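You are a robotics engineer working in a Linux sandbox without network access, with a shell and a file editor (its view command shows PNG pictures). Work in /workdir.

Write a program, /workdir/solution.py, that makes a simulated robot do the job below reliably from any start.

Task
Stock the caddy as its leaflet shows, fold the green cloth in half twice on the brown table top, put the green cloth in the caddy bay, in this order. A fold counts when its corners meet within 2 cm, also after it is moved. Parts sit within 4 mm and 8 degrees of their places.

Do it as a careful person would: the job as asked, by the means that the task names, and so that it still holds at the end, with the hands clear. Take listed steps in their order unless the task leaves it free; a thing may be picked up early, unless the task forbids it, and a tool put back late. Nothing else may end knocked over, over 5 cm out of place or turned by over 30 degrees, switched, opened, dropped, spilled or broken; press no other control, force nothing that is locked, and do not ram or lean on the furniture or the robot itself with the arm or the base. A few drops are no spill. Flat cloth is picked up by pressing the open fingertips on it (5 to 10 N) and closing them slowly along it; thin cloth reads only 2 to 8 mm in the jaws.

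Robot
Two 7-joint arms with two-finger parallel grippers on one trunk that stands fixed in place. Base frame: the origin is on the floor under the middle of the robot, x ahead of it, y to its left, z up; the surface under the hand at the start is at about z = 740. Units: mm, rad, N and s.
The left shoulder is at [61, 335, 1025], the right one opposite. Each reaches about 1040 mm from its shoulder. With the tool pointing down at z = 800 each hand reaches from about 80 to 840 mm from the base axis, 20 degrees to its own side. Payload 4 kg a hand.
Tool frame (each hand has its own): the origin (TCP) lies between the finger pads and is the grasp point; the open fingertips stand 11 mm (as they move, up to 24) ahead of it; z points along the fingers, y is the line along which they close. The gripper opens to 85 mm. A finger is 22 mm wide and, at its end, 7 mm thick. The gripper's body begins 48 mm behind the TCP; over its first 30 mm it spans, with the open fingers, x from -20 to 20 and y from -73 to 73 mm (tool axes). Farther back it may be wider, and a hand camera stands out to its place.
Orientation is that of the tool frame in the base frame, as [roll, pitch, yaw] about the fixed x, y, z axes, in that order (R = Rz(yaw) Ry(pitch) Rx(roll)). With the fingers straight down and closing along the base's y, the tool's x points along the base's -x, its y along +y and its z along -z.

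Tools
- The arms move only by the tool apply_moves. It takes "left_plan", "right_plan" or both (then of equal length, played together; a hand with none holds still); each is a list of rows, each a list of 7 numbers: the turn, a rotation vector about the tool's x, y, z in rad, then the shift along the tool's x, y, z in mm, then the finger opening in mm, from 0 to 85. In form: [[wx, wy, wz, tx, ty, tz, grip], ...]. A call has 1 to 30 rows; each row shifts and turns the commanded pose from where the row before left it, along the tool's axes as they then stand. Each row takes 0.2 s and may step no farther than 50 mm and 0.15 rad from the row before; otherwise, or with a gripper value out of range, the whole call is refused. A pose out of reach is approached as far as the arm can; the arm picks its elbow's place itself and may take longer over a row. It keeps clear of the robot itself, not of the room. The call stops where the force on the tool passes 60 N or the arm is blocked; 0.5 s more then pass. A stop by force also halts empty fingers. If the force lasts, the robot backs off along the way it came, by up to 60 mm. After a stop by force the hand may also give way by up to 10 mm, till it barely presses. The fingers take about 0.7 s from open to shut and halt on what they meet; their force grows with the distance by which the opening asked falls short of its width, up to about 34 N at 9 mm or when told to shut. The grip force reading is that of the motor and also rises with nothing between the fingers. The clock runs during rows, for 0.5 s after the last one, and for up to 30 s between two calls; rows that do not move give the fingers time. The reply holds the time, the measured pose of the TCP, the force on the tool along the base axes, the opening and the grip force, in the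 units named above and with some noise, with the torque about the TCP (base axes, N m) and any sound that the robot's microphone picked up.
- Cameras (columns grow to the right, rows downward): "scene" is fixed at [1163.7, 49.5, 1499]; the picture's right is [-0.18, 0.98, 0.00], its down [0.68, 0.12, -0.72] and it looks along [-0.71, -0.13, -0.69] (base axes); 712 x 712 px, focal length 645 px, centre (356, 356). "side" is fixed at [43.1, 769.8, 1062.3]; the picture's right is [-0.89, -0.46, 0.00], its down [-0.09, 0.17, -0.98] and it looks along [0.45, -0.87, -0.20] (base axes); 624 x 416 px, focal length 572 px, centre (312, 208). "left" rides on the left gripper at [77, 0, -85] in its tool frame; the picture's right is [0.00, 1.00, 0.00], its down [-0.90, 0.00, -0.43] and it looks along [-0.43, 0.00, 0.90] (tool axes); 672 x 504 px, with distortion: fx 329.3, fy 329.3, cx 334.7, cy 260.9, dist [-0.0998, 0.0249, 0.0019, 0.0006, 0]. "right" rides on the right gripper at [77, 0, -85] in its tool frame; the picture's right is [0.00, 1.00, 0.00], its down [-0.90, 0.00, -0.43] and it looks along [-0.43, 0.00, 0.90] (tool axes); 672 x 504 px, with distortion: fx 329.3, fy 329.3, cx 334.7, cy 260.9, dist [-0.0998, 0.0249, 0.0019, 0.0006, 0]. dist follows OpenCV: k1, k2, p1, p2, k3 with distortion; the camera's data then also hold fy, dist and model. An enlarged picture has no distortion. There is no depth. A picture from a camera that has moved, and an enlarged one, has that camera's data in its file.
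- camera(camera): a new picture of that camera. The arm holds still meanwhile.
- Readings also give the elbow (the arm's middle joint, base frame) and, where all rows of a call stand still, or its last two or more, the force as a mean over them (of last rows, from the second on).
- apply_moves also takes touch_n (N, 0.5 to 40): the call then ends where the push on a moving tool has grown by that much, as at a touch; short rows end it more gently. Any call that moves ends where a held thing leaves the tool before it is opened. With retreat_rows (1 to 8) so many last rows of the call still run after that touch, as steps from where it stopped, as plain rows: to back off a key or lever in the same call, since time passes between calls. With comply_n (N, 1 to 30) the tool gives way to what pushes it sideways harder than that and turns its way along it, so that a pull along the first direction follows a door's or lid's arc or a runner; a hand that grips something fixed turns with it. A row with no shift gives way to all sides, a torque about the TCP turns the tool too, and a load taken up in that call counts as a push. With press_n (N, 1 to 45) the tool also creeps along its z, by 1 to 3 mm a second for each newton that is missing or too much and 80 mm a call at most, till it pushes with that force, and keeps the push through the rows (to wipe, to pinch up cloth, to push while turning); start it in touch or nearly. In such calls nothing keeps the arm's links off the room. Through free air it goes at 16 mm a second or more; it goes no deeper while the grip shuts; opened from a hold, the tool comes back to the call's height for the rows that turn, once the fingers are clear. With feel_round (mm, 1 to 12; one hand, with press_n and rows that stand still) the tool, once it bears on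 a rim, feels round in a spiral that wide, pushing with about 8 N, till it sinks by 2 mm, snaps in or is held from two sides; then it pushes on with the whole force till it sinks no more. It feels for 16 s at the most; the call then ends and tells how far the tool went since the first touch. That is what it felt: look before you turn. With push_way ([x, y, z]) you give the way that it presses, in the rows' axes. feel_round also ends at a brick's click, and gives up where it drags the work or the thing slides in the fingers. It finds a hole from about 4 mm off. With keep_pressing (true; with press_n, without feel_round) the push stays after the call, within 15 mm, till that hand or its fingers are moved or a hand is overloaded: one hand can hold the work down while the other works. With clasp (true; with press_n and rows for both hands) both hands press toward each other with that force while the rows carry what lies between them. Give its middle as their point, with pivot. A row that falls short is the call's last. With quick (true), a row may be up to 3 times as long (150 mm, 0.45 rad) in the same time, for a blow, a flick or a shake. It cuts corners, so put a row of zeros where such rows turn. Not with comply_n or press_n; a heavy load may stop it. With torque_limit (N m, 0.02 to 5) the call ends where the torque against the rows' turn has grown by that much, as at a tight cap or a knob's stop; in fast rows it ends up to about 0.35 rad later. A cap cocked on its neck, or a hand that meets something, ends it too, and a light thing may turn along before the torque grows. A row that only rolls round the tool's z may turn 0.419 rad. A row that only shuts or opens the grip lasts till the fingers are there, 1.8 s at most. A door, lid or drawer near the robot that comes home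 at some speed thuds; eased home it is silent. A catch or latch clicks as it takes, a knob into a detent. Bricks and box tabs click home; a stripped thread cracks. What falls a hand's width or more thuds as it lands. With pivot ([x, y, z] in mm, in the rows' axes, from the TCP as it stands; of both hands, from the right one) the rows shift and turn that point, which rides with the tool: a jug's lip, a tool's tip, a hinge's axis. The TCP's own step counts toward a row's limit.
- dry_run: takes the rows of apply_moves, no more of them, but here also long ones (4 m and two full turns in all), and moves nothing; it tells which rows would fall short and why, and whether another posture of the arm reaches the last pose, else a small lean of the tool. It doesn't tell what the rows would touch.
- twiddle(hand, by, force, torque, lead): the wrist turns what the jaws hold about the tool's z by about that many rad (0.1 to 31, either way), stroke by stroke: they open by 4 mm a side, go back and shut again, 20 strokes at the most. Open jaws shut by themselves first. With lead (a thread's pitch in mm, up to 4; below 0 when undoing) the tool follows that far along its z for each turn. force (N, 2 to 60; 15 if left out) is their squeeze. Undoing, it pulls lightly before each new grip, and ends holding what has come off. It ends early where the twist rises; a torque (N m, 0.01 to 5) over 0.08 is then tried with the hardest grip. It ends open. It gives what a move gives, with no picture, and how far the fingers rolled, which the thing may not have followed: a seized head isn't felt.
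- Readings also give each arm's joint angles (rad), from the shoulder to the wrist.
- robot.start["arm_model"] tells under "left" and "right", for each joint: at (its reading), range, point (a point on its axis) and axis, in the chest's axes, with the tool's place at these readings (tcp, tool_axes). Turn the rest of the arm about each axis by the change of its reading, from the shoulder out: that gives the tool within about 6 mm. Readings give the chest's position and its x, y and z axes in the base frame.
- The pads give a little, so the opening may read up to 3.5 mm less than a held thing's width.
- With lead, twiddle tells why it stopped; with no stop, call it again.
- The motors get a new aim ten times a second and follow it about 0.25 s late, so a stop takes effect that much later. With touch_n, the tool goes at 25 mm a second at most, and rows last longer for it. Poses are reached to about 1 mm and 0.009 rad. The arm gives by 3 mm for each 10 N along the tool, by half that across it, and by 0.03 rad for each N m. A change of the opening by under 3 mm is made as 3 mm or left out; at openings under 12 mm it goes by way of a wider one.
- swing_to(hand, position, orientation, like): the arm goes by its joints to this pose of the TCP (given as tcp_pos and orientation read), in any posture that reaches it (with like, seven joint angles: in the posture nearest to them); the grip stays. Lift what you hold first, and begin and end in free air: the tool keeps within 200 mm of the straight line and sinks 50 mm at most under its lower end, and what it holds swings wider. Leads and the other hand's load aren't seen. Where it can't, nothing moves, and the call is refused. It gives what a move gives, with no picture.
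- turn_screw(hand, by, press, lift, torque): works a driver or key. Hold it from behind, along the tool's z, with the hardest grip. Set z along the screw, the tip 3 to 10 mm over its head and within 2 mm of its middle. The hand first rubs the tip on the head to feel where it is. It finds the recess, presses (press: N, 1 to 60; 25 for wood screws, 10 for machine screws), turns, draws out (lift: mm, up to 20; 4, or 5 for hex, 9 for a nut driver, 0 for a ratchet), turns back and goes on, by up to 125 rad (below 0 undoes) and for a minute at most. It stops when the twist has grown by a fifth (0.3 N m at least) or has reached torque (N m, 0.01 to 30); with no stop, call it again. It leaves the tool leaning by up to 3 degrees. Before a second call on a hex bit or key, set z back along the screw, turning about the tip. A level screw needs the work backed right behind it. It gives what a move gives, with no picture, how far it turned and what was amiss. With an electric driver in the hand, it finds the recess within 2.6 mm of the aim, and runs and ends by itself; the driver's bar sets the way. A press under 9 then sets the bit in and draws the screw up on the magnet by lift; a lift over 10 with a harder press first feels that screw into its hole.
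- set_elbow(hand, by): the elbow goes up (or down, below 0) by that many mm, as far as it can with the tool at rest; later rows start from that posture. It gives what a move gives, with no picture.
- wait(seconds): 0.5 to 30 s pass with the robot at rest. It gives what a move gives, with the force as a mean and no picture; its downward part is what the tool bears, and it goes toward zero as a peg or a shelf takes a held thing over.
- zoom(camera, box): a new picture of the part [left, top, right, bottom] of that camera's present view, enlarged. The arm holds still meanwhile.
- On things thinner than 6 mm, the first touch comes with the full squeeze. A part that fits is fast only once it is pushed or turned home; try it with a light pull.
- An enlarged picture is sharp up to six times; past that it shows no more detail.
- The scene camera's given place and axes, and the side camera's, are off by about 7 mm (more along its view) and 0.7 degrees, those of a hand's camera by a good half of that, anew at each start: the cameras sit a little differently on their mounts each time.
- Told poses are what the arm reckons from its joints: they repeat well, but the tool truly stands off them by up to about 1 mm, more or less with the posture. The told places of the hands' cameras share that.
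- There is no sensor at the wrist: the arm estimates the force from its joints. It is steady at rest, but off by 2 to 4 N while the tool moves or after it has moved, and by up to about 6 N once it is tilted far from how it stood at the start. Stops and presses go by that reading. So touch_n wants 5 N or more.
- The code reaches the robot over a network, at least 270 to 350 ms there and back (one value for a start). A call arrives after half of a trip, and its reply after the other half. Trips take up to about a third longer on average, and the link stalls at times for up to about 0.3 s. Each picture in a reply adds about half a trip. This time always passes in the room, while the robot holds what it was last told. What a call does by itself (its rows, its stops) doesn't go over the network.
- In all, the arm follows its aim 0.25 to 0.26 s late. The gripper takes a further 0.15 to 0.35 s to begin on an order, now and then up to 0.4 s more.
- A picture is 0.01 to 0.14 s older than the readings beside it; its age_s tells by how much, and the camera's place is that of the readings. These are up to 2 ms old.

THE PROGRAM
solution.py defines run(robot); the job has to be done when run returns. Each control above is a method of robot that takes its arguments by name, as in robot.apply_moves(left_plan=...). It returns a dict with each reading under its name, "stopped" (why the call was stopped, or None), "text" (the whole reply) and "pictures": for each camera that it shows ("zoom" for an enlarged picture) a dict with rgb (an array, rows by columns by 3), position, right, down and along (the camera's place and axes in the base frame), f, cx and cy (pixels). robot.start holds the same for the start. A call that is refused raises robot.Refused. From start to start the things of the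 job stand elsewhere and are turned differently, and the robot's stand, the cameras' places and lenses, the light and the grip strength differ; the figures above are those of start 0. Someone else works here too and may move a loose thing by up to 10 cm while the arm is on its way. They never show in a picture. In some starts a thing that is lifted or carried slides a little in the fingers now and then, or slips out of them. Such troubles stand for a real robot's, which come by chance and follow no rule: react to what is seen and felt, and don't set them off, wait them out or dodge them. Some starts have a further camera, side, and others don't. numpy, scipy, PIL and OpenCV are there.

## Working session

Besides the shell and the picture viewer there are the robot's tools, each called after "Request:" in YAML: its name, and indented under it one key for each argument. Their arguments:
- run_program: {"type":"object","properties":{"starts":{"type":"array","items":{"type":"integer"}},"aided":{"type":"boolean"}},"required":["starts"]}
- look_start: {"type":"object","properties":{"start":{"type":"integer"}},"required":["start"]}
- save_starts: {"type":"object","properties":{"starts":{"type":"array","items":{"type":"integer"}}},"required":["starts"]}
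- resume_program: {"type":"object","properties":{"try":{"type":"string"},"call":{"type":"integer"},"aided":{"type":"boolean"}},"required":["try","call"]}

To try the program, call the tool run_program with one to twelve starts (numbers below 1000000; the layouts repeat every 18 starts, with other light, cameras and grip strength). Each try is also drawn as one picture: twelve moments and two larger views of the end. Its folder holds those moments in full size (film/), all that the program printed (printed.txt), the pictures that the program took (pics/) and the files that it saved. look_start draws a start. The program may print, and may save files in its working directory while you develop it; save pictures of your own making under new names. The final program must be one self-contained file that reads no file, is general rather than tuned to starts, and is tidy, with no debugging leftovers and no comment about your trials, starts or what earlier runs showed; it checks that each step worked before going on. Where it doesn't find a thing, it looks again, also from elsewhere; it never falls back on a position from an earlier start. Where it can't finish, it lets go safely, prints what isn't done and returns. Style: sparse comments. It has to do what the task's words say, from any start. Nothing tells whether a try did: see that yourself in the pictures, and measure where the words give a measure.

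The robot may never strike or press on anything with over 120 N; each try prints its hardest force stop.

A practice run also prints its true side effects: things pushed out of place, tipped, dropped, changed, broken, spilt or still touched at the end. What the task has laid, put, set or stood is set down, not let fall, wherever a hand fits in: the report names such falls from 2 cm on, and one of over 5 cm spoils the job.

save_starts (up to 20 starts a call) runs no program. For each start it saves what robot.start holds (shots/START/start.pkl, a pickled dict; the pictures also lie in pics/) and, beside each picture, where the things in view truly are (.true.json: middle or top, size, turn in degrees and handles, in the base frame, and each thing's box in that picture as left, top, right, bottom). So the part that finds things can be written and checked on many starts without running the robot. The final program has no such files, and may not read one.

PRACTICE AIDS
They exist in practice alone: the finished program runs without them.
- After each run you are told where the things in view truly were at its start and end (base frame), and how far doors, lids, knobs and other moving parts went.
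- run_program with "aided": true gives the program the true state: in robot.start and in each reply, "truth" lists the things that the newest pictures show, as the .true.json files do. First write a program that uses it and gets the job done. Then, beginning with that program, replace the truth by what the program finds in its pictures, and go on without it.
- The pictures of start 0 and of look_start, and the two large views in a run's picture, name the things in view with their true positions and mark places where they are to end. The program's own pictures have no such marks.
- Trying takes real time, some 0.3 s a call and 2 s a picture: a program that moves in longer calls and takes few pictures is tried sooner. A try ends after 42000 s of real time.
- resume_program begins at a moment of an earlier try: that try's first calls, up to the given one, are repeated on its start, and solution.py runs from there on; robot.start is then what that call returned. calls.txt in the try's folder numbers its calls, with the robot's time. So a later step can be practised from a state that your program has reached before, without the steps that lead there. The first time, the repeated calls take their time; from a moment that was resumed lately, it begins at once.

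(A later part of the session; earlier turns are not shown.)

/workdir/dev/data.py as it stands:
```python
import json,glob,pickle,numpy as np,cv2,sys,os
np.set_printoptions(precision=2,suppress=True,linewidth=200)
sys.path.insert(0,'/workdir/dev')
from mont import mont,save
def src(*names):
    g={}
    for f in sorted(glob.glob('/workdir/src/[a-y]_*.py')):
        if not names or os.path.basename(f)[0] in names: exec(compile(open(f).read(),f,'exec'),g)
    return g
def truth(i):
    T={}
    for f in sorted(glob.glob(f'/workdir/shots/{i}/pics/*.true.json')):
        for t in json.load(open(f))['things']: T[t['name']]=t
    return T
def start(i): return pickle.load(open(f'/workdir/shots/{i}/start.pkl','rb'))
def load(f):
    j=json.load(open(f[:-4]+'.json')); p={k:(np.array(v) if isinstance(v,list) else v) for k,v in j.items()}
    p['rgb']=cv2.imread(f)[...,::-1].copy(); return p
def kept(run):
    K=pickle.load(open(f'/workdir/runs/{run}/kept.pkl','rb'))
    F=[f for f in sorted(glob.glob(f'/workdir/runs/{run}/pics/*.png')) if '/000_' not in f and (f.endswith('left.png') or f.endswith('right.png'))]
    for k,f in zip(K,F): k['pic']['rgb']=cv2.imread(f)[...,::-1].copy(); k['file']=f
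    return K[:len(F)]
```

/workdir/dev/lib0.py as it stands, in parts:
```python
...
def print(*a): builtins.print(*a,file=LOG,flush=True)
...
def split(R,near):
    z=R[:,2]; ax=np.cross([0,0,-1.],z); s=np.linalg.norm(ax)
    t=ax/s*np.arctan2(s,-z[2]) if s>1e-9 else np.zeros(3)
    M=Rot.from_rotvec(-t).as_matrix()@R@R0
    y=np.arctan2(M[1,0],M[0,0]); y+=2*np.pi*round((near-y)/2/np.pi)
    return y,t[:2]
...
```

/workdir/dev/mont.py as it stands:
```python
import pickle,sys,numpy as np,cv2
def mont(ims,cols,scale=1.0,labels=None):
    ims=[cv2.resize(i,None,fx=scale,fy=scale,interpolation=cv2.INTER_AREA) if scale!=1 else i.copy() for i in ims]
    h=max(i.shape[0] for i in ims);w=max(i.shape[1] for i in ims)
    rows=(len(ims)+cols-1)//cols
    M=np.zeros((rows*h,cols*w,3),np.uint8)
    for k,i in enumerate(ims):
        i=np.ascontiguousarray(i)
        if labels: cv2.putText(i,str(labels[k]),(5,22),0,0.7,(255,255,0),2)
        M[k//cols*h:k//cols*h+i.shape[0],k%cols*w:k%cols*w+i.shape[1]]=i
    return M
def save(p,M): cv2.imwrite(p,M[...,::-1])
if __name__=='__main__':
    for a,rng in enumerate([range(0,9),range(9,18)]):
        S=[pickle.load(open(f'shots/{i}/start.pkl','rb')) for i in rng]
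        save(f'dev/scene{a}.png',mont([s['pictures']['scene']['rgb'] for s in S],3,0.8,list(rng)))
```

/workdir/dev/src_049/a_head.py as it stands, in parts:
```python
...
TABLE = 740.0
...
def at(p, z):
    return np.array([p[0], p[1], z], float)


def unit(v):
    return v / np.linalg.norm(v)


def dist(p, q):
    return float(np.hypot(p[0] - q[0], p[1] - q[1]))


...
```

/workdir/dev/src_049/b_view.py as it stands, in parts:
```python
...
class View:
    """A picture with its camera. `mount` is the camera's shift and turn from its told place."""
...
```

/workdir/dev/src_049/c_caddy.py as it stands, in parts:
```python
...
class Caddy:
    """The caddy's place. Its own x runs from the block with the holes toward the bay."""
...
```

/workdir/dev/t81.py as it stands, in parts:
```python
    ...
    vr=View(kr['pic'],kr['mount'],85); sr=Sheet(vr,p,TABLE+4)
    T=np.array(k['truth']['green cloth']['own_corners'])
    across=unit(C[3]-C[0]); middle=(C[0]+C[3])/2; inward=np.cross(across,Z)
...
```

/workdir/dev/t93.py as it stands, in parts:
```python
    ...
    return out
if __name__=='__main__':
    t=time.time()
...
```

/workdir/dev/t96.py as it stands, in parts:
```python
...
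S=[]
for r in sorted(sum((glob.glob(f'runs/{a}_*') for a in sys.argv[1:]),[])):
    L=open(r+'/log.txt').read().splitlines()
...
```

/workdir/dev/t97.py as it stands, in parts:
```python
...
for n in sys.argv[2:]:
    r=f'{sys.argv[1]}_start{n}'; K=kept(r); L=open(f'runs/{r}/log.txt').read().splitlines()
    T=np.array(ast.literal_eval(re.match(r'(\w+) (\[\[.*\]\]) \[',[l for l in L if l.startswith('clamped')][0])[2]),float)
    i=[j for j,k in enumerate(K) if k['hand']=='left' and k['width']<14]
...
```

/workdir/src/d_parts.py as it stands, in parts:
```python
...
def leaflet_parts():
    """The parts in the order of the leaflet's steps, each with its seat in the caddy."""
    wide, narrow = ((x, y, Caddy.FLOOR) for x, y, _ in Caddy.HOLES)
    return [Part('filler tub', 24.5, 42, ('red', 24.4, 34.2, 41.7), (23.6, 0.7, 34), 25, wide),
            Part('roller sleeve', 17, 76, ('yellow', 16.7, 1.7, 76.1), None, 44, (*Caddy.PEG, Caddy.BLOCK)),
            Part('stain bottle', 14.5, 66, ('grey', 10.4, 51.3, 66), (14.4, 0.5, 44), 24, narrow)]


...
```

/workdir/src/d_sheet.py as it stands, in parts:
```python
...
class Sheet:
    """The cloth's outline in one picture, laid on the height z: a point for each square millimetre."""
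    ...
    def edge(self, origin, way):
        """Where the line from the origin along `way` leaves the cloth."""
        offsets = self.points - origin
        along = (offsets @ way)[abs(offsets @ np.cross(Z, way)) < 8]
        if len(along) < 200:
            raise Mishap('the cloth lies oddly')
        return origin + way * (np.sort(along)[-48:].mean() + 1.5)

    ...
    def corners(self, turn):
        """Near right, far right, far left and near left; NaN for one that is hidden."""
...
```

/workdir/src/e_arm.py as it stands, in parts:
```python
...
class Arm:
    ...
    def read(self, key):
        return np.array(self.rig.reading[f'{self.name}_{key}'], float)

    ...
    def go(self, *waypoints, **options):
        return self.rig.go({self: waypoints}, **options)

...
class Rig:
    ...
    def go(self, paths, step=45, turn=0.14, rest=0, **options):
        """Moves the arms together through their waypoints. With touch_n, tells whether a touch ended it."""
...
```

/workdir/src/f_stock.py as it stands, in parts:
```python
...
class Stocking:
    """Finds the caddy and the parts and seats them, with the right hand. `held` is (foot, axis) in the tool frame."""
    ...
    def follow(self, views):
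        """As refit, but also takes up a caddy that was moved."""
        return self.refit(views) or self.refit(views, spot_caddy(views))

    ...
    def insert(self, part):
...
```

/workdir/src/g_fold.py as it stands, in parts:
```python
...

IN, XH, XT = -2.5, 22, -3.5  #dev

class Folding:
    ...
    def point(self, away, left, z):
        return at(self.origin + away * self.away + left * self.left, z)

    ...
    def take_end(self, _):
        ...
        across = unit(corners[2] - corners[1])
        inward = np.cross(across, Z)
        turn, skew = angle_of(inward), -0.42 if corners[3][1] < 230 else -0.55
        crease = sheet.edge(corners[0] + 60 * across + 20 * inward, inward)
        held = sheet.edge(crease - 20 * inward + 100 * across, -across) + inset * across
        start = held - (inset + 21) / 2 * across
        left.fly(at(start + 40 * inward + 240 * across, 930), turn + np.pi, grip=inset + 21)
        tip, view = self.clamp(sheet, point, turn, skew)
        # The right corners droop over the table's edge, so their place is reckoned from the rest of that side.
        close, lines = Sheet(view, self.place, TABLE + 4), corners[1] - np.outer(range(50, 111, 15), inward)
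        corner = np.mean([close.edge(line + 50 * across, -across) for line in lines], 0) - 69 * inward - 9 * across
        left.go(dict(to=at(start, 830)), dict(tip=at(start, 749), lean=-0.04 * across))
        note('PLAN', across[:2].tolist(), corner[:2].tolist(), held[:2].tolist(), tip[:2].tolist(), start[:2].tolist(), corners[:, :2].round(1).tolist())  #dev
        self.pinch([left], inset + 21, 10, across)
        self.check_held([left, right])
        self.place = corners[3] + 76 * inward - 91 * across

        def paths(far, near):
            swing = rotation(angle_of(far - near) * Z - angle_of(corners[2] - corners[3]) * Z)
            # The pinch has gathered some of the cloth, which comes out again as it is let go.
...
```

View /workdir/dev/a.png

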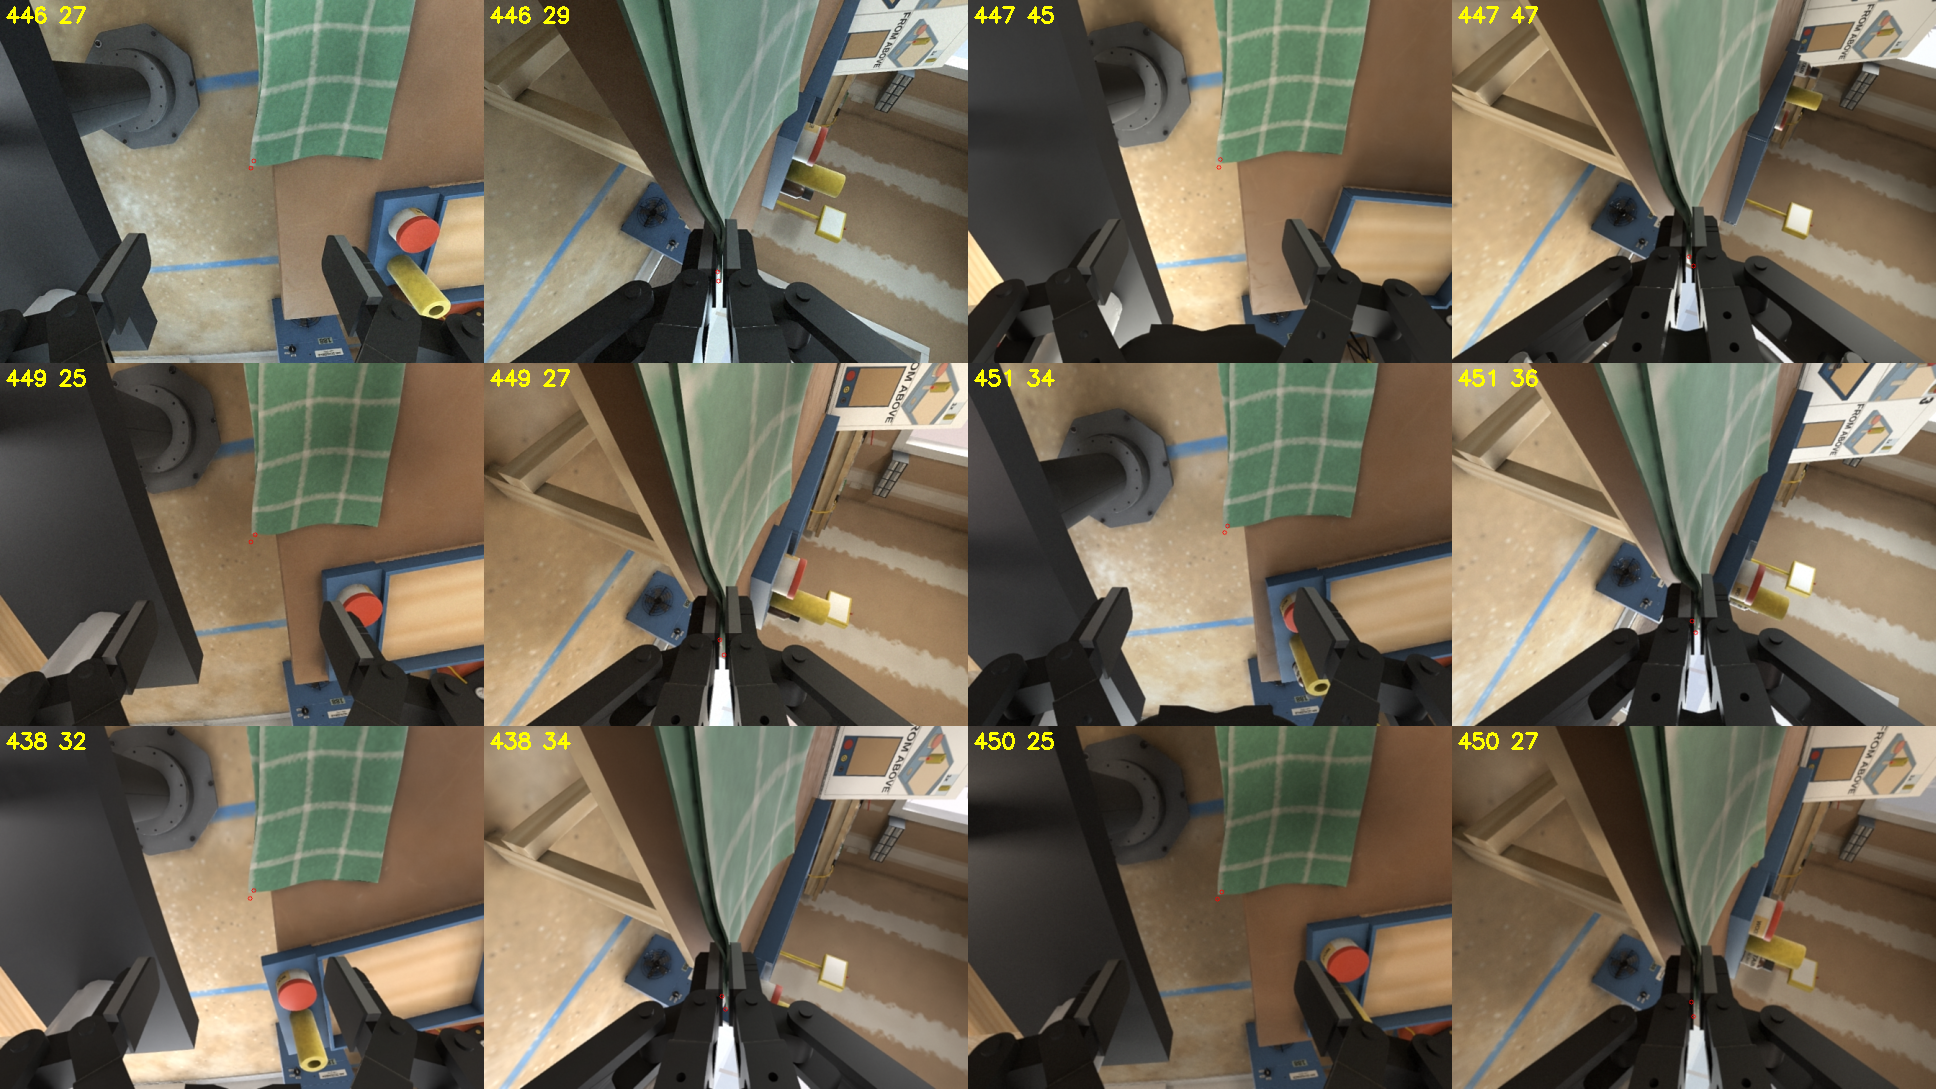

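```bash
cd /workdir; cat > dev/t98.py <<'E'
# dataset for fold-2 estimators
import sys,re,ast; sys.path.insert(0,'dev')
from data import *
from multiprocessing import Pool
g=src(); g['note']=lambda *a:None; globals().update(g)
def job(r):
    L=open(r+'/log.txt').read().splitlines()
    if not any(l.startswith('fold2') for l in L): return
    def tr(t):
        l=[l for l in L if l.startswith(t+' ')]
        return np.array(ast.literal_eval(re.match(r'(\w+) (\[\[.*\]\]) \[',l[0])[2]),float) if l else None
    K=kept(r[5:]); i=[j for j,k in enumerate(K) if k['hand']=='left' and k['width']<14]
    jr=[j for j in range(i[0]) if K[j]['hand']=='right' and K[j]['width']>80 and K[j]['pos'][2]>880][-1]
    jl=[j for j in range(jr) if K[j]['hand']=='left'][-1]
    jm=[j for j in i if K[j]['pos'][2]>880]
    js=[j for j in range(jr) if K[j]['hand']=='left' and K[j]['pos'][2]>1050][-3:]
    jf=[j for j in range(jm[0] if jm else i[0],len(K)) if K[j]['hand']=='left' and K[j]['width']>80][0]
    pick=lambda j:{k:v for k,v in K[j].items()}
    return r[5:8]+r[-4:].replace('t','_'),dict(L=pick(jl),R=pick(jr),M=pick(jm[0]) if jm else None,S=[pick(j) for j in js],F=pick(jf),**{t:tr(t) for t in ('fold1','clamped','arc3','fold2','bay')},log=L)
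if __name__=='__main__':
    D=dict(x for x in Pool(2).map(job,sorted(sum((glob.glob(f'runs/{a}_*') for a in ('043','048','051','052')),[]))) if x)
    pickle.dump(D,open('dev/t98.pkl','wb')); print(len(D))
E
OMP_NUM_THREADS=1 python3 dev/t98.py
cat > dev/t99.py <<'E'
import sys,re,ast; sys.path.insert(0,'dev')
from data import *
g=src(); g['note']=lambda *a:None; globals().update(g)
D=pickle.load(open('dev/t98.pkl','rb')); R=[]
V=lambda k,m=True:View(k['pic'],k['mount'],k['width'] if m else None)
for n,o in D.items():
    T=o['clamped']; top=T[:2].mean(0); base=T[2:].mean(0); place=at(T.mean(0),740)+70*X
    SL,SR=Sheet(V(o['L']),place,744),Sheet(V(o['R']),place,744); C=SL.corners(0); CR=SR.corners(0)
    a=unit(C[2]-C[1]); i=np.cross(a,Z); f=lambda p:np.array([p@i,p@a])
    crease=lambda s,ds:np.mean([s.edge(C[1]-40*i+d*a,i) for d in ds],0)
    free=lambda s,ds:np.mean([s.edge(C[1]-80*i+d*a,-i) for d in ds],0)
    Tt=np.array(o['L']['truth']['green cloth']['own_corners'])
    row=[(top-C[1])@i,(top-CR[1])@i,(top-C[0])@i,(top-CR[0])@i,(top-crease(SL,(20,40,60)))@i,(top-crease(SR,(20,40,60)))@i,(top-crease(SL,(100,120,140)))@i,(top-free(SL,(100,120,140)))@i,(top-free(SR,(100,120,140)))@i,(top-C[3])@i,*f(base-C[3]),*f(top-Tt[:2].mean(0)),Tt[:2,2].mean()-740]
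    if o['M'] is not None and o['arc3'] is not None:
        row+=[*f(o['arc3'][2:].mean(0)-Sheet(V(o['M'],False),C[2:].mean(0),744,125).corners(0)[3])]
    else: row+=[np.nan]*2
    R.append(row); print(n,'%2d'%(int(n[-3:])%18),' '.join('%6.1f'%x for x in row))
print('             C1 L,  R     | C0 L, R     | crease L, R | cr100 L| free L, R  | C3   | base-C3     | clamp moves | droop | near')
R=np.array(R); np.save('dev/t99.npy',R); print('          ',' '.join('%6.1f'%x for x in np.nanmean(R,0))); print('          ',' '.join('%6.1f'%x for x in np.nanstd(R,0)))
E
python3 dev/t99.py
```

```text
47
043_378  0 -148.3 -152.1    0.2    2.8 -147.9 -148.8 -145.9   11.7    5.9    2.6    2.9   -0.7    0.9    0.7   -6.0    nan    nan
043_379  1 -150.0 -153.5   -1.1    1.3 -149.5 -149.6 -147.0   10.7    6.1    0.4    1.7    0.5    1.8    1.3   -0.5    nan    nan
043_380  2 -151.7 -154.5   -2.0    0.8 -151.4 -151.5 -150.1    6.2    2.0   -0.6    0.4    0.7    0.9    0.7   -5.5    nan    nan
043_381  3 -148.8 -153.5   -1.8    1.8 -148.6 -150.7 -147.9    8.2    3.2    1.3   -0.5    0.1    0.3    1.1   -6.5    nan    nan
043_382  4 -149.3 -154.1    0.4    1.2 -149.3 -151.5 -148.5    6.5    2.6    0.9   -1.4    0.6    1.4    0.7   -4.5    nan    nan
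043_383  5 -147.5 -153.1    0.2    1.3 -147.4 -150.2 -145.9   11.0    4.2    3.4    1.7    1.7    1.0    0.2   -7.5    nan    nan
043_390 12 -148.3 -152.5   -0.1    3.3 -148.5 -150.2 -147.5    7.0    3.4    2.6    3.0    0.2    1.9    0.8   -4.0    nan    nan
043_391 13 -147.8 -151.6    1.3    4.3 -147.7 -149.2 -146.4    8.9    5.1    3.1    3.0   -1.4    1.9    0.8   -4.0    nan    nan
043_392 14 -149.5 -153.2    0.3    2.5 -149.3 -150.3 -148.4    8.8    3.5    1.1    0.5    1.6    1.8    1.3   -4.0    nan    nan
043_393 15 -150.9 -154.6    1.3    1.3 -151.1 -152.0 -150.0    6.2    1.8   -1.5   -0.0   -0.1    2.4    0.9   -1.0    nan    nan
043_394 16 -148.5 -153.4   -2.2    1.6 -148.2 -150.3 -147.1    9.9    4.8    2.6    1.1   -1.1    0.5    0.1   -7.5    nan    nan
043_395 17 -148.8 -153.1    0.7    2.2 -149.3 -150.9 -147.5    7.4    3.0    2.1    3.2    2.2    1.4    0.7   -5.0    nan    nan
048_421  7 -149.7 -153.5    2.0    3.0 -149.4 -150.5 -148.1    8.6    4.1    0.8   -0.5    1.4    2.3    1.4   -3.0    nan    nan
048_423  9 -146.9 -152.9   -0.9    2.1 -146.6 -149.9 -145.5   11.4    5.7    4.4    2.5   -0.5    0.9    0.7   -8.0    nan    nan
048_424 10 -148.3 -152.9   -3.5    1.3 -148.2 -150.2 -147.0    8.8    4.8    1.8    0.5   -0.8    0.4    0.6   -9.5    nan    nan
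048_425 11 -149.1 -153.7    0.8    1.4 -148.7 -151.1 -147.4    8.2    3.1    1.9    1.5    1.7    0.9    0.7   -4.0    nan    nan
048_429 15 -149.1 -153.7    1.3    2.0 -149.1 -150.5 -147.4   10.0    4.9    2.4   -0.4   -1.3    1.9    0.8   -3.0    nan    nan
048_430 16 -149.7 -154.2   -1.6    0.9 -149.5 -151.5 -148.0    8.9    2.5    0.9    1.2   -1.6   -0.1    0.5   -6.5    nan    nan
048_431 17 -147.6 -153.7   -4.2   -0.5 -147.1 -151.1 -146.1    8.7    3.0    2.9   -1.9   -2.2    0.9    0.7  -10.0    nan    nan
048_432  0 -151.1 -153.9   -0.3    1.6 -151.1 -151.2 -149.8    7.4    2.4    0.1    1.0    2.2    1.3    1.2   -3.0    nan    nan
048_433  1 -147.0 -151.8   -0.3    2.8 -146.4 -148.6 -143.8   13.8    8.4    3.6    1.5    2.5    0.8    1.2   -6.5    nan    nan
048_434  2 -147.0 -152.6   -8.0   -0.7 -146.5 -149.7 -145.4   10.5    5.3    3.3    1.6   -0.4   -1.4   -0.8  -14.5    nan    nan
048_435  3 -149.2 -152.1    2.2    3.5 -149.1 -149.2 -147.5    9.4    5.8    1.2   -0.3   -0.5    2.4    0.9   -3.0    nan    nan
048_437  5 -149.1 -152.9   -2.7    2.3 -149.1 -150.4 -147.4    7.9    4.1    1.7    1.6   -1.5    1.8    1.3   -5.5    nan    nan
051_439  7 -147.9 -152.2    2.5    3.8 -148.0 -149.7 -146.5   11.0    6.2    2.6    1.2   -0.2    1.8    1.3   -2.5    1.3    1.6
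051_441  9 -148.8 -153.5   -1.4    1.8 -149.0 -151.0 -148.0    6.6    3.4    0.4    0.4    1.4    1.5    0.2   -5.0    0.1    1.6
051_445 13 -147.9 -152.5    2.3    3.3 -147.7 -149.7 -146.4    9.9    5.4    2.4    1.8    0.6    0.9    0.6   -5.5    1.8    1.4
051_449 17 -146.1 -153.4   -3.5   -0.4 -145.6 -150.3 -143.8   10.3    5.3    4.8    0.1    0.7    0.5    0.1  -10.5    1.4    2.1
051_450  0 -147.8 -153.4   -0.2    1.7 -147.7 -150.7 -146.2    9.9    4.0    2.9    1.5    1.3    1.4    0.7   -7.5    2.0    2.1
051_451  1 -147.6 -152.5   -0.3    3.0 -147.5 -148.7 -144.4   12.5    9.1    2.6   -0.5   -0.1    1.2    1.7   -3.5   -0.9    1.2
051_452  2 -146.9 -152.8   -5.3    0.1 -146.5 -149.7 -145.2   10.5    5.2    3.1    1.2    0.6   -0.6    0.4  -12.5    1.8    2.3
051_455  5 -148.9 -152.1   -3.5    2.3 -148.6 -149.4 -147.4    8.8    4.6    1.6    2.1   -0.0    0.9    0.7   -7.5    2.7    1.4
051_457  7 -148.6 -154.5   -4.2   -0.9 -148.1 -151.4 -147.1   10.8    2.7    1.9   -0.3   -0.8   -1.1    0.3  -10.5   -0.0    0.7
051_469  1 -148.9 -152.4   -1.6    1.3 -148.8 -148.8 -146.0   11.3    7.5    1.2   -1.0    1.3    0.8    1.1   -3.0   -1.4    1.4
051_473  5 -149.5 -154.2   -3.1    0.4 -149.3 -151.1 -148.1    9.3    3.8    1.4   -1.1   -1.0    0.4    0.6   -7.0   -0.5   -0.4
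052_434  2 -147.0 -152.8   -8.9   -1.8 -146.9 -149.9 -145.3   10.4    5.1    3.2    1.6    0.3   -2.5   -0.4  -14.5    2.7    1.5
052_435  3 -149.8 -153.1    1.2    2.8 -150.0 -150.1 -148.2    8.9    5.5    1.2   -0.8   -0.6    1.3    1.2   -2.5   -1.3    0.8
052_436  4 -150.7 -154.7    0.0    1.9 -150.8 -151.8 -149.5    5.0    2.6    0.0   -1.4    2.2    1.9    0.8   -1.0   -1.4    2.3
052_438  6 -149.5 -153.6    0.6    2.8 -149.7 -150.8 -148.4    7.1    4.2    1.5    0.7   -0.6    1.4    0.7   -3.0    1.1    1.3
052_441  9 -149.9 -154.0   -0.8    1.6 -149.7 -151.6 -148.1    6.5    3.3    0.2    0.1    0.2    0.8    1.1   -4.5   -0.2    1.9
052_446 14 -151.3 -154.6   -1.6    1.3 -151.3 -152.1 -150.4    5.9    1.5   -0.6    1.2    1.8    1.2    2.2   -3.0    1.7    3.6
052_447 15 -151.6 -152.7   -1.4    2.9 -151.7 -150.2 -150.1    7.1    3.7   -0.1    0.6    0.2    1.8    1.3   -3.0    1.5    1.1
052_449 17 -146.0 -152.7   -6.0   -0.7 -145.6 -149.7 -144.1   10.1    5.2    4.6    0.1    0.5   -0.4   -0.6  -13.0    0.8    1.9
052_450  0 -148.8 -155.0   -1.1    0.8 -149.0 -152.5 -147.8    8.6    2.9    2.0    1.4    1.1   -0.1    0.5   -6.5    2.2    3.3
052_451  1 -147.6 -152.5    0.5    2.4 -147.7 -149.6 -145.3   12.0    8.5    2.7   -0.5    0.2    0.7    2.1   -2.5   -1.2    1.1
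052_455  5 -148.2 -152.9   -2.4    1.9 -148.0 -150.1 -146.7    9.9    4.0    2.1    2.4   -1.1    1.0    0.2   -7.0    3.7    1.1
052_457  7 -148.0 -154.3   -4.8   -1.1 -147.8 -151.1 -147.0   10.7    3.0    2.1   -0.1   -0.5   -1.0   -0.2  -11.5    0.7    0.5
             C1 L,  R     | C0 L, R     | crease L, R | cr100 L| free L, R  | C3   | base-C3     | clamp moves | droop | near
           -148.7 -153.3   -1.3    1.6 -148.6 -150.4 -147.1    9.1    4.4    1.9    0.7    0.2    0.9    0.7   -5.9    0.8    1.6
              1.4    0.8    2.5    1.4    1.5    0.9    1.6    1.9    1.7    1.4    1.3    1.1    1.0    0.6    3.5    1.4    0.8
```

```bash
cd /workdir; cat > dev/t100.py <<'E'
import sys,re,ast; sys.path.insert(0,'dev')
from data import *
g=src(); g['note']=lambda *a:None; globals().update(g)
D=pickle.load(open('dev/t98.pkl','rb')); R=[]
V=lambda k,m=True:View(k['pic'],k['mount'],k['width'] if m else None)
for n,o in D.items():
    Tt=np.array(o['L']['truth']['green cloth']['own_corners']); place=at(Tt.mean(0),740)+70*X
    SL=Sheet(V(o['L']),place,744); C=SL.corners(0)
    a=unit(C[2]-C[1]); i=np.cross(a,Z); f=lambda p:np.array([p@i,p@a])
    cl=[l for l in o['log'] if l.startswith('cloth')][-1]; e=[np.array(x.split(),float) for x in re.findall(r'\[(.*?)\]',cl)]
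    row=[*f(Tt[2:].mean(0)-C[3]),*f(Tt[2]-C[3]),*f(Tt[3]-C[3]),*f(Tt[2]-Tt[3]),*f(Tt[1]-Tt[0]),*e[0].reshape(4,2).mean(0),*e[1]]
    R.append(row); print(n,'%2d'%(int(n[-3:])%18),' '.join('%6.1f'%x for x in row))
print('             mean-C3      | c2-C3       | c3-C3       | c2-c3       | c1-c0       | survey err | mount')
R=np.array(R); print('          ',' '.join('%6.1f'%x for x in np.nanmean(R,0))); print('          ',' '.join('%6.1f'%x for x in np.nanstd(R,0))); print(np.corrcoef(R.T)[:2].round(2))
E
python3 dev/t100.py | tail -30
```

```text
048_435  3   -0.4   -0.5    1.1    2.8   -1.9   -3.8    3.0    6.6    4.6    8.9    2.0    0.8    0.8   -1.6   -6.8   -0.2   -0.3   -0.1
048_437  5    1.8   -1.2    2.8    2.0    0.8   -4.4    2.1    6.4    3.7    8.7    0.8    2.0    2.2   -0.5    5.8    0.0    0.2    0.0
051_439  7    1.3   -0.3    2.3    2.9    0.3   -3.5    2.0    6.4    4.8    7.9   -0.2    0.9    1.5   -5.0   -2.1    0.1    0.2    0.1
051_441  9    0.3    1.0    1.8    4.3   -1.2   -2.2    3.0    6.6    2.7    8.5    1.4    0.4    1.1   -1.3   -1.6   -0.0   -0.3   -0.1
051_445 13    1.8    0.7    2.8    3.9    0.8   -2.5    2.0    6.4    3.7    8.7    0.1    0.9    3.7   -1.3    3.4   -0.1    0.2    0.0
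051_449 17    0.2    0.9    1.1    4.1   -0.8   -2.4    1.9    6.4    3.3    9.7   -0.2    0.2   -0.5   -1.7   10.4    0.0    0.2    0.0
051_450  0    1.6    1.3    2.6    4.5    0.6   -1.9    2.0    6.4    3.4    9.7    0.5    0.2    1.1    1.0   -2.0   -0.5    0.1    0.1
051_451  1   -0.5   -0.0    0.6    2.2   -1.7   -2.3    2.3    4.5    3.7    7.7    3.0   -0.9   -0.6   -0.0    0.5    0.3   -0.0    0.0
051_452  2    1.3    0.7    3.1    4.5   -0.6   -3.2    3.7    7.7    2.2   10.5    0.1    0.2   -0.9   -1.4    1.5   -0.1   -0.2   -0.1
051_455  5    2.2    0.2    3.2    3.4    1.2   -3.0    2.0    6.4    3.5    9.7   -0.6    1.7   -0.6    0.5    0.9    0.0    0.0    0.0
051_457  7   -0.3   -0.7    0.7    2.5   -1.2   -3.9    1.9    6.4    3.3    9.7    0.1    1.1    0.9   -0.9   -5.5    0.0   -0.1   -0.0
051_469  1   -1.1    1.1   -0.4    2.8   -1.9   -0.5    1.5    3.3    2.0    6.4    3.0   -1.6   -1.1   -0.5   -6.1    0.2    0.1    0.0
051_473  5   -1.3   -1.2   -0.4    2.0   -2.3   -4.4    1.9    6.4    2.5    8.6    1.8    2.2    0.3   -4.9    2.6    0.3    0.1    0.1
052_434  2    1.6    0.3    2.5    3.6    0.6   -2.9    1.9    6.4    3.3    9.7   -0.7    0.6   -1.2   -5.3   -8.2    0.2   -0.5   -0.1
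052_435  3   -0.8   -0.5   -0.2    2.6   -1.3   -3.6    1.0    6.2    4.8    7.9    1.9    1.0    0.6   -1.3   -6.7   -0.1   -0.3   -0.1
052_436  4   -1.2    2.5   -0.2    5.7   -2.3   -0.7    2.1    6.4    3.6    9.7    2.2   -1.5    0.8   -0.2    2.1    0.1    0.2    0.0
052_438  6    0.3   -0.9    1.8    2.4   -1.1   -4.2    3.0    6.6    4.6    8.9    1.8    1.2    0.6   -1.7   -4.5   -0.3    0.1    0.0
052_441  9    0.2    0.3    1.2    3.5   -0.8   -2.9    2.0    6.4    3.7    8.7    1.6    0.3    0.5   -1.4   -1.7   -0.0   -0.3   -0.1
052_446 14    1.1    1.7    2.1    4.9    0.0   -1.5    2.1    6.4    3.8    8.7    1.2   -1.2   -2.1    2.2    3.5   -0.1    0.0    0.0
052_447 15    0.6    0.3    1.6    3.5   -0.5   -2.9    2.1    6.4    3.8    8.7    1.8    1.2    0.9    2.0   -4.8    0.2    0.2    0.0
052_449 17    0.1    0.5    1.0    4.2   -0.7   -3.2    1.7    7.4    3.3    9.8   -0.3    0.0   -0.6   -1.8   10.6    0.0    0.2    0.1
052_450  0    1.2    1.1    2.2    4.3    0.3   -2.1    2.0    6.4    4.8    7.9    0.5    0.1    1.3    0.4   -2.0   -0.5    0.1    0.0
052_451  1   -0.3    0.5    0.4    2.1   -1.0   -1.2    1.5    3.3    3.9    6.8    3.2   -0.6   -0.9    0.2    0.5    0.3   -0.0    0.0
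052_455  5    2.6   -1.0    4.1    2.3    1.1   -4.3    3.0    6.6    3.7    8.7   -0.6    1.9   -0.5    1.2    1.1    0.1   -0.0    0.0
052_457  7   -0.0   -0.3    0.9    2.9   -0.9   -3.5    1.9    6.4    3.1   10.7    0.1    1.4    1.2   -0.7   -5.4    0.0   -0.1   -0.1
             mean-C3      | c2-C3       | c3-C3       | c2-c3       | c1-c0       | survey err | mount
              0.7    0.2    1.8    3.3   -0.3   -2.8    2.1    6.2    3.5    8.7    0.9    0.4    0.1   -0.6    0.3   -0.0   -0.0   -0.0
              1.3    1.1    1.3    1.1    1.3    1.4    0.6    1.0    0.7    1.0    1.2    1.2    1.7    2.3    4.7    0.2    0.2    0.1
[[ 1.    0.08  0.97  0.1   0.97  0.05 -0.1   0.04  0.1  -0.05 -0.65  0.01  0.11 -0.08  0.17 -0.31  0.07  0.17]
 [ 0.08  1.    0.06  0.9   0.09  0.94 -0.08 -0.3  -0.16 -0.24  0.06 -0.88 -0.25  0.18  0.13 -0.3  -0.02 -0.15]]
```

```bash
cd /workdir; cat > dev/t101.py <<'E'
import sys,re,ast; sys.path.insert(0,'dev')
from data import *
from itertools import combinations
g=src(); g['note']=lambda *a:None; globals().update(g)
V=lambda k,m=True:View(k['pic'],k['mount'],k['width'] if m else None)
if not os.path.exists('dev/t101.pkl'):
  D=pickle.load(open('dev/t98.pkl','rb')); R={}
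  for n,o in D.items():
    T=o['clamped']; top=T[:2].mean(0); base=T[2:].mean(0); place=at(T.mean(0),740)+70*X
    SL,SR=Sheet(V(o['L']),place,744),Sheet(V(o['R']),place,744); C=SL.corners(0); CR=SR.corners(0)
    a=unit(C[2]-C[1]); i=np.cross(a,Z); f=lambda p:np.array([p@i,p@a])
    e=lambda s,c,k:np.mean([s.edge(c-d*i-k*50*a,k*a) for d in range(50,111,15)],0)
    F=dict(top=top,base=base,C0=C[0],C1=C[1],C2=C[2],C3=C[3],R0=CR[0],R1=CR[1],eL=e(SL,C[1],-1),eR=e(SR,C[1],-1),e2=e(SL,C[2],1))
    if o['M'] is not None and o['arc3'] is not None:
        M=Sheet(V(o['M'],False),C[2:].mean(0),744,125).corners(0); F.update(M2=M[2],M3=M[3],mid=o['arc3'][2:].mean(0))
    R[n]={k:f(v) for k,v in F.items()}
  pickle.dump(R,open('dev/t101.pkl','wb'))
R=pickle.load(open('dev/t101.pkl','rb'))
G=lambda k,j,N=None:np.array([R[n][k][j] for n in (N or R)])
def best(y,F,kmax=3):
    print(' sd',y.std().round(2),'mean',y.mean().round(2))
    for k in range(1,kmax+1):
        res=[]
        for c in combinations(F,k):
            A=np.c_[np.array([F[x] for x in c]).T,np.ones(len(y))]; w=np.linalg.lstsq(A,y,rcond=None)[0]; H=np.diag(A@np.linalg.pinv(A))
            res.append((np.sqrt(np.mean(((y-A@w)/(1-H))**2)),c,w))
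        for r in sorted(res,key=lambda r:r[0])[:3]: print('  ',r[0].round(2),r[1],r[2])
print('inward: top-base'); best(G('top',0)-G('base',0),{k:G(k,0)-G('C3',0) for k in ('C0','C1','R0','R1')})
print('across: top+base-2eR'); best(G('top',1)+G('base',1)-2*G('eR',1),{k:G(k,1)-G('eR',1) for k in ('C0','C1','C2','C3','R0','R1','eL','e2')})
N=[n for n in R if 'mid' in R[n]]
print('inward: (top-C3)-(mid-M3)'); best(G('top',0,N)-G('C3',0,N)-G('mid',0,N)+G('M3',0,N),{k:G(k,0,N)-G('C3',0,N) for k in ('C0','C1','R0','R1','M3')})
print('across: top-eR+mid-M3'); best(G('top',1,N)-G('eR',1,N)+G('mid',1,N)-G('M3',1,N),{k:G(k,1,N)-G('eR',1,N) for k in ('C0','C1','C2','C3','R0','R1','eL','e2','M3')})
for name,y in (('now in',G('top',0,N)-G('C1',0,N)-G('mid',0,N)+G('M3',0,N)),('R1',G('top',0,N)-G('R1',0,N)-G('mid',0,N)+G('M3',0,N))): print(name,y.mean(),y.std())
E
rm -f dev/t101.pkl; python3 dev/t101.py
```

```text
inward: top-base
 sd 1.57 mean 1.12
   1.24 ('R1',) [   0.88 -135.14]
   1.25 ('R0',) [0.49 1.  ]
   1.44 ('C0',) [0.24 0.36]
   1.21 ('C0', 'R0') [-0.26  0.85  1.72]
   1.23 ('R0', 'R1') [  0.24   0.51 -77.98]
   1.24 ('C1', 'R1') [ -0.56   0.92 -57.44]
   1.24 ('C0', 'C1', 'R0') [-0.27 -0.17  0.86 26.61]
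   1.24 ('C0', 'R0', 'R1') [ -0.2    0.65   0.22 -33.17]
   1.25 ('C1', 'R0', 'R1') [ -0.4    0.17   0.65 -38.96]
across: top+base-2eR
 sd 2.14 mean 345.5
   1.8 ('C2',) [ 0.72 79.29]
   1.84 ('C3',) [ 0.89 29.32]
   1.84 ('R1',) [ -1.66 351.41]
   1.65 ('R0', 'R1') [  0.59  -1.49 358.2 ]
   1.75 ('C2', 'R1') [  0.46  -0.97 180.34]
   1.76 ('C3', 'R1') [  0.54  -1.08 156.62]
   1.61 ('C0', 'R0', 'R1') [ -0.3    1.09  -1.46 360.67]
   1.67 ('R0', 'R1', 'eL') [  0.64  -1.49  -0.14 358.76]
   1.67 ('C3', 'R0', 'R1') [  0.13   0.53  -1.36 309.46]
inward: (top-C3)-(mid-M3)
 sd 1.72 mean 1.1
   1.63 ('M3',) [-0.42  3.86]
   1.64 ('R1',) [  0.63 -96.97]
   1.68 ('R0',) [0.32 0.93]
   1.39 ('R1', 'M3') [   0.69   -0.46 -102.77]
   1.41 ('R0', 'M3') [ 0.37 -0.47  4.04]
   1.49 ('C0', 'R0') [-0.57  1.07  2.65]
   1.33 ('C0', 'R0', 'M3') [-0.42  0.91 -0.4   4.84]
   1.42 ('C1', 'R1', 'M3') [ -0.27   0.69  -0.45 -62.69]
   1.44 ('R0', 'R1', 'M3') [  0.18   0.4   -0.47 -58.75]
across: top-eR+mid-M3
 sd 1.98 mean -7.48
   1.84 ('C2',) [   0.58 -222.5 ]
   1.84 ('C3',) [   0.77 -279.86]
   1.87 ('e2',) [   0.79 -290.29]
   1.75 ('C2', 'M3') [   0.8    -0.34 -181.15]
   1.76 ('C3', 'M3') [   1.05   -0.33 -262.11]
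   1.77 ('e2', 'M3') [   1.16   -0.38 -290.52]
   1.77 ('C3', 'R0', 'M3') [   0.91    0.32   -0.46 -162.48]
   1.78 ('C1', 'C2', 'M3') [   0.32    0.86   -0.4  -183.22]
   1.78 ('C2', 'eL', 'M3') [   0.82    0.37   -0.41 -164.46]
now in -149.38206604085318 1.820093591678961
R1 -154.11949632173165 1.5847230951572147
```

```bash
cd /workdir; python3 - <<'E'
p='src/g_fold.py'; s=open(p).read()
a=s.index("        # The right corners droop"); b=s.index("        left.go(dict(to=at(start, 830))")
s=s[:a]+'''        # The right corners droop over the table's edge, so their place is reckoned from the crease and the sides.
        close, inner = Sheet(view, self.place, TABLE + 4), corners[1] - 80 * inward + 40 * across
        end = np.mean([close.edge(inner + k * inward, -across) for k in range(-30, 31, 15)], 0)
        corner = (close.edge(inner, inward) @ inward - 150) * inward + ((end + corners[3]) @ across / 2 - 186) * across
'''+s[b:]
s=s.replace("IN, XH, XT = -2.5, 22, -3.5","IN, XH, XT = 1, 23, -2")
open(p,'w').write(s)
E
cat > dev/t102.py <<'E'
# would follow() on the pick's first picture be safe?
import sys,re,ast,time; sys.path.insert(0,'dev')
from data import *
from multiprocessing import Pool
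g=src(); g['note']=lambda *a:None; globals().update(g)
def job(r):
    L=open(r+'/log.txt').read().splitlines(); K=kept(r[5:]); out=[]
    js=[int(re.search(r'pic (\d+)',b)[1]) for a,b in zip(L,L[1:]) if a.startswith('  grasp merit') and 'measure' in b and 'pic' in b]
    for j in js:
        k=K[j]; v=View(k['pic'],k['mount'],k['width']); T=k['truth']; c=T['blue caddy']; turn=np.radians(c['yaw']+90)
        st=Stocking.__new__(Stocking); st.parts=leaflet_parts()
        for p in st.parts:
            if p.name in T: p.foot=np.array(T[p.name]['centre'])-Z*p.height/2
        row=[]
        for sh in ((0,0),(70,10),(-70,-10),(30,0)):
            st.caddy=Caddy(*(np.array(c['centre'][:2])+sh),turn); old=st.caddy
            ok=st.follow([v]); e=dist(st.caddy.point(-127,0,0),Caddy(*c['centre'][:2],turn).point(-127,0,0))
            row.append('none' if not ok else 'ok' if e<5 else 'stay' if dist(st.caddy.centre,old.centre)<8 else 'FALSE%.0f'%e)
        out.append((r[5:],j,row))
    return out
if __name__=='__main__':
    from collections import Counter
    O=sum(Pool(2).map(job,sorted(sum((glob.glob(f'runs/{a}_*') for a in sys.argv[1:]),[]))),[])
    for k in range(4): print(Counter(o[2][k] for o in O))
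    for o in O:
        if any(x.startswith('F') for x in o[2]): print(o)
E
time OMP_NUM_THREADS=1 python3 dev/t102.py 051 052 048
```

```text
Counter({'ok': 116, 'none': 23, 'stay': 1})
Counter({'none': 97, 'ok': 42, 'FALSE5': 1})
Counter({'none': 98, 'ok': 41, 'FALSE5': 1})
Counter({'none': 97, 'ok': 42, 'FALSE5': 1})
('048_start431', 3, ['stay', 'FALSE5', 'FALSE5', 'FALSE5'])
real	3m27.777s
user	6m15.900s
sys	0m3.497s
```

```bash
cd /workdir; ls; ls src dev | head -200; cat dev/final.sh; cat dev/build.sh; wc -l src/*
```

```text
__pycache__
dev
pics
runs
shots
solution.py
src
start0
dev:
a.png
ab.py
b.png
build.sh
bx.sh
c.png
cases.py
chk.py
d.png
data.py
e1.py
e2.py
e3.py
e4.py
e5.py
e6.py
e7.py
final.sh
final_032.py
final_042.py
final_044.py
final_045.py
final_046.py
final_049.py
g_fold_017.py
g_fold_020.py
g_fold_021.py
g_fold_022.py
g_fold_030.py
g_fold_033.py
g_fold_043.py
geo.py
kin.py
left.png
lg.py
lib0.py
libx.py
lint.py
mkstate.py
model.py
mont.py
pm.py
pm2.py
pool.py
r042.txt
r044.txt
r045.txt
r046.txt
r047.txt
r049.txt
r050.txt
res.sh
right.png
s312.png
s313.png
scene0.png
scene1.png
sheet.py
shim.py
src_040
src_042
src_044
src_045
src_046
src_049
state.py
t1.py
t10.py
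t100.py
t101.pkl
t101.py
t102.py
t11.py
t12.py
t13.py
t14.py
t15.py
t16.py
t17.py
t18.py
t19.py
t2.py
t20.py
t21.py
t22.py
t23.py
t24.py
t25.py
t26.py
t27.py
t28.py
t29.py
t3.py
t30.py
t31.py
t32.py
t33.py
t34.py
t35.py
t36.py
t37.py
t38.py
t39.py
t4.py
t40.py
t41.py
t42.py
t43.py
t44.py
t45.py
t46.py
t47.py
t48.py
t49.py
t5.py
t50.py
t51.py
t52.py
t53.py
t53_filler.txt
t54.py
t55.py
t55_filler.pkl
t55_roller.pkl
t55_stain.pkl
t56.py
t57.py
t57_filler.pkl
t57_roller.pkl
t57_stain.pkl
t58.py
t59.py
t6.py
t60.pkl
t60.py
t61.py
t62.py
t63.py
t64.py
t65.py
t66.py
t67.py
t68.py
t69.py
t7.py
t70.py
t70b.py
t71.py
t72.py
t73.py
t74.py
t75.py
t76.py
t77.py
t78.py
t79.py
t8.py
t80.py
t81.py
t82.py
t83.npy
t83.py
t84.py
t85.py
t86.py
t87.pkl
t87.py
t88.py
t89.npy
t89.py
t9.py
t90.py
t91.py
t92.py
t93.py
t94.py
t95.py
t96.py
t97.py
t98.pkl
t98.py
t99.npy
t99.py
tab.py
x1.py
x10.py
x11.py
x12.py
x13.py
x14.py
x15.py
x16.py
x17.py
x18.py
x19.py
x2.py
x20.py
x21.py
x3.py
#!/bin/bash
cd /workdir; cat src/[a-y]_*.py | grep -v '#dev$' | sed 's/except Mishap as mishap:/except Mishap:/' > ${1:-solution.py}; python3 -m pyflakes ${1:-solution.py}; python3 -c "compile(open('${1:-solution.py}').read(),'s','exec')"; wc -l ${1:-solution.py}
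#!/bin/bash
# build.sh exp.py : dev build
cd /workdir; cat src/[a-y]_*.py dev/shim.py "$@" > solution.py; python3 -m pyflakes solution.py 2>/dev/null | head; python3 -c "compile(open('solution.py').read(),'s','exec')"
   62 src/a_head.py
  132 src/b_view.py
  109 src/c_caddy.py
  200 src/d_parts.py
  128 src/d_sheet.py
  207 src/e_arm.py
  407 src/f_stock.py
  343 src/g_fold.py
   22 src/h_main.py
 1610 total
```

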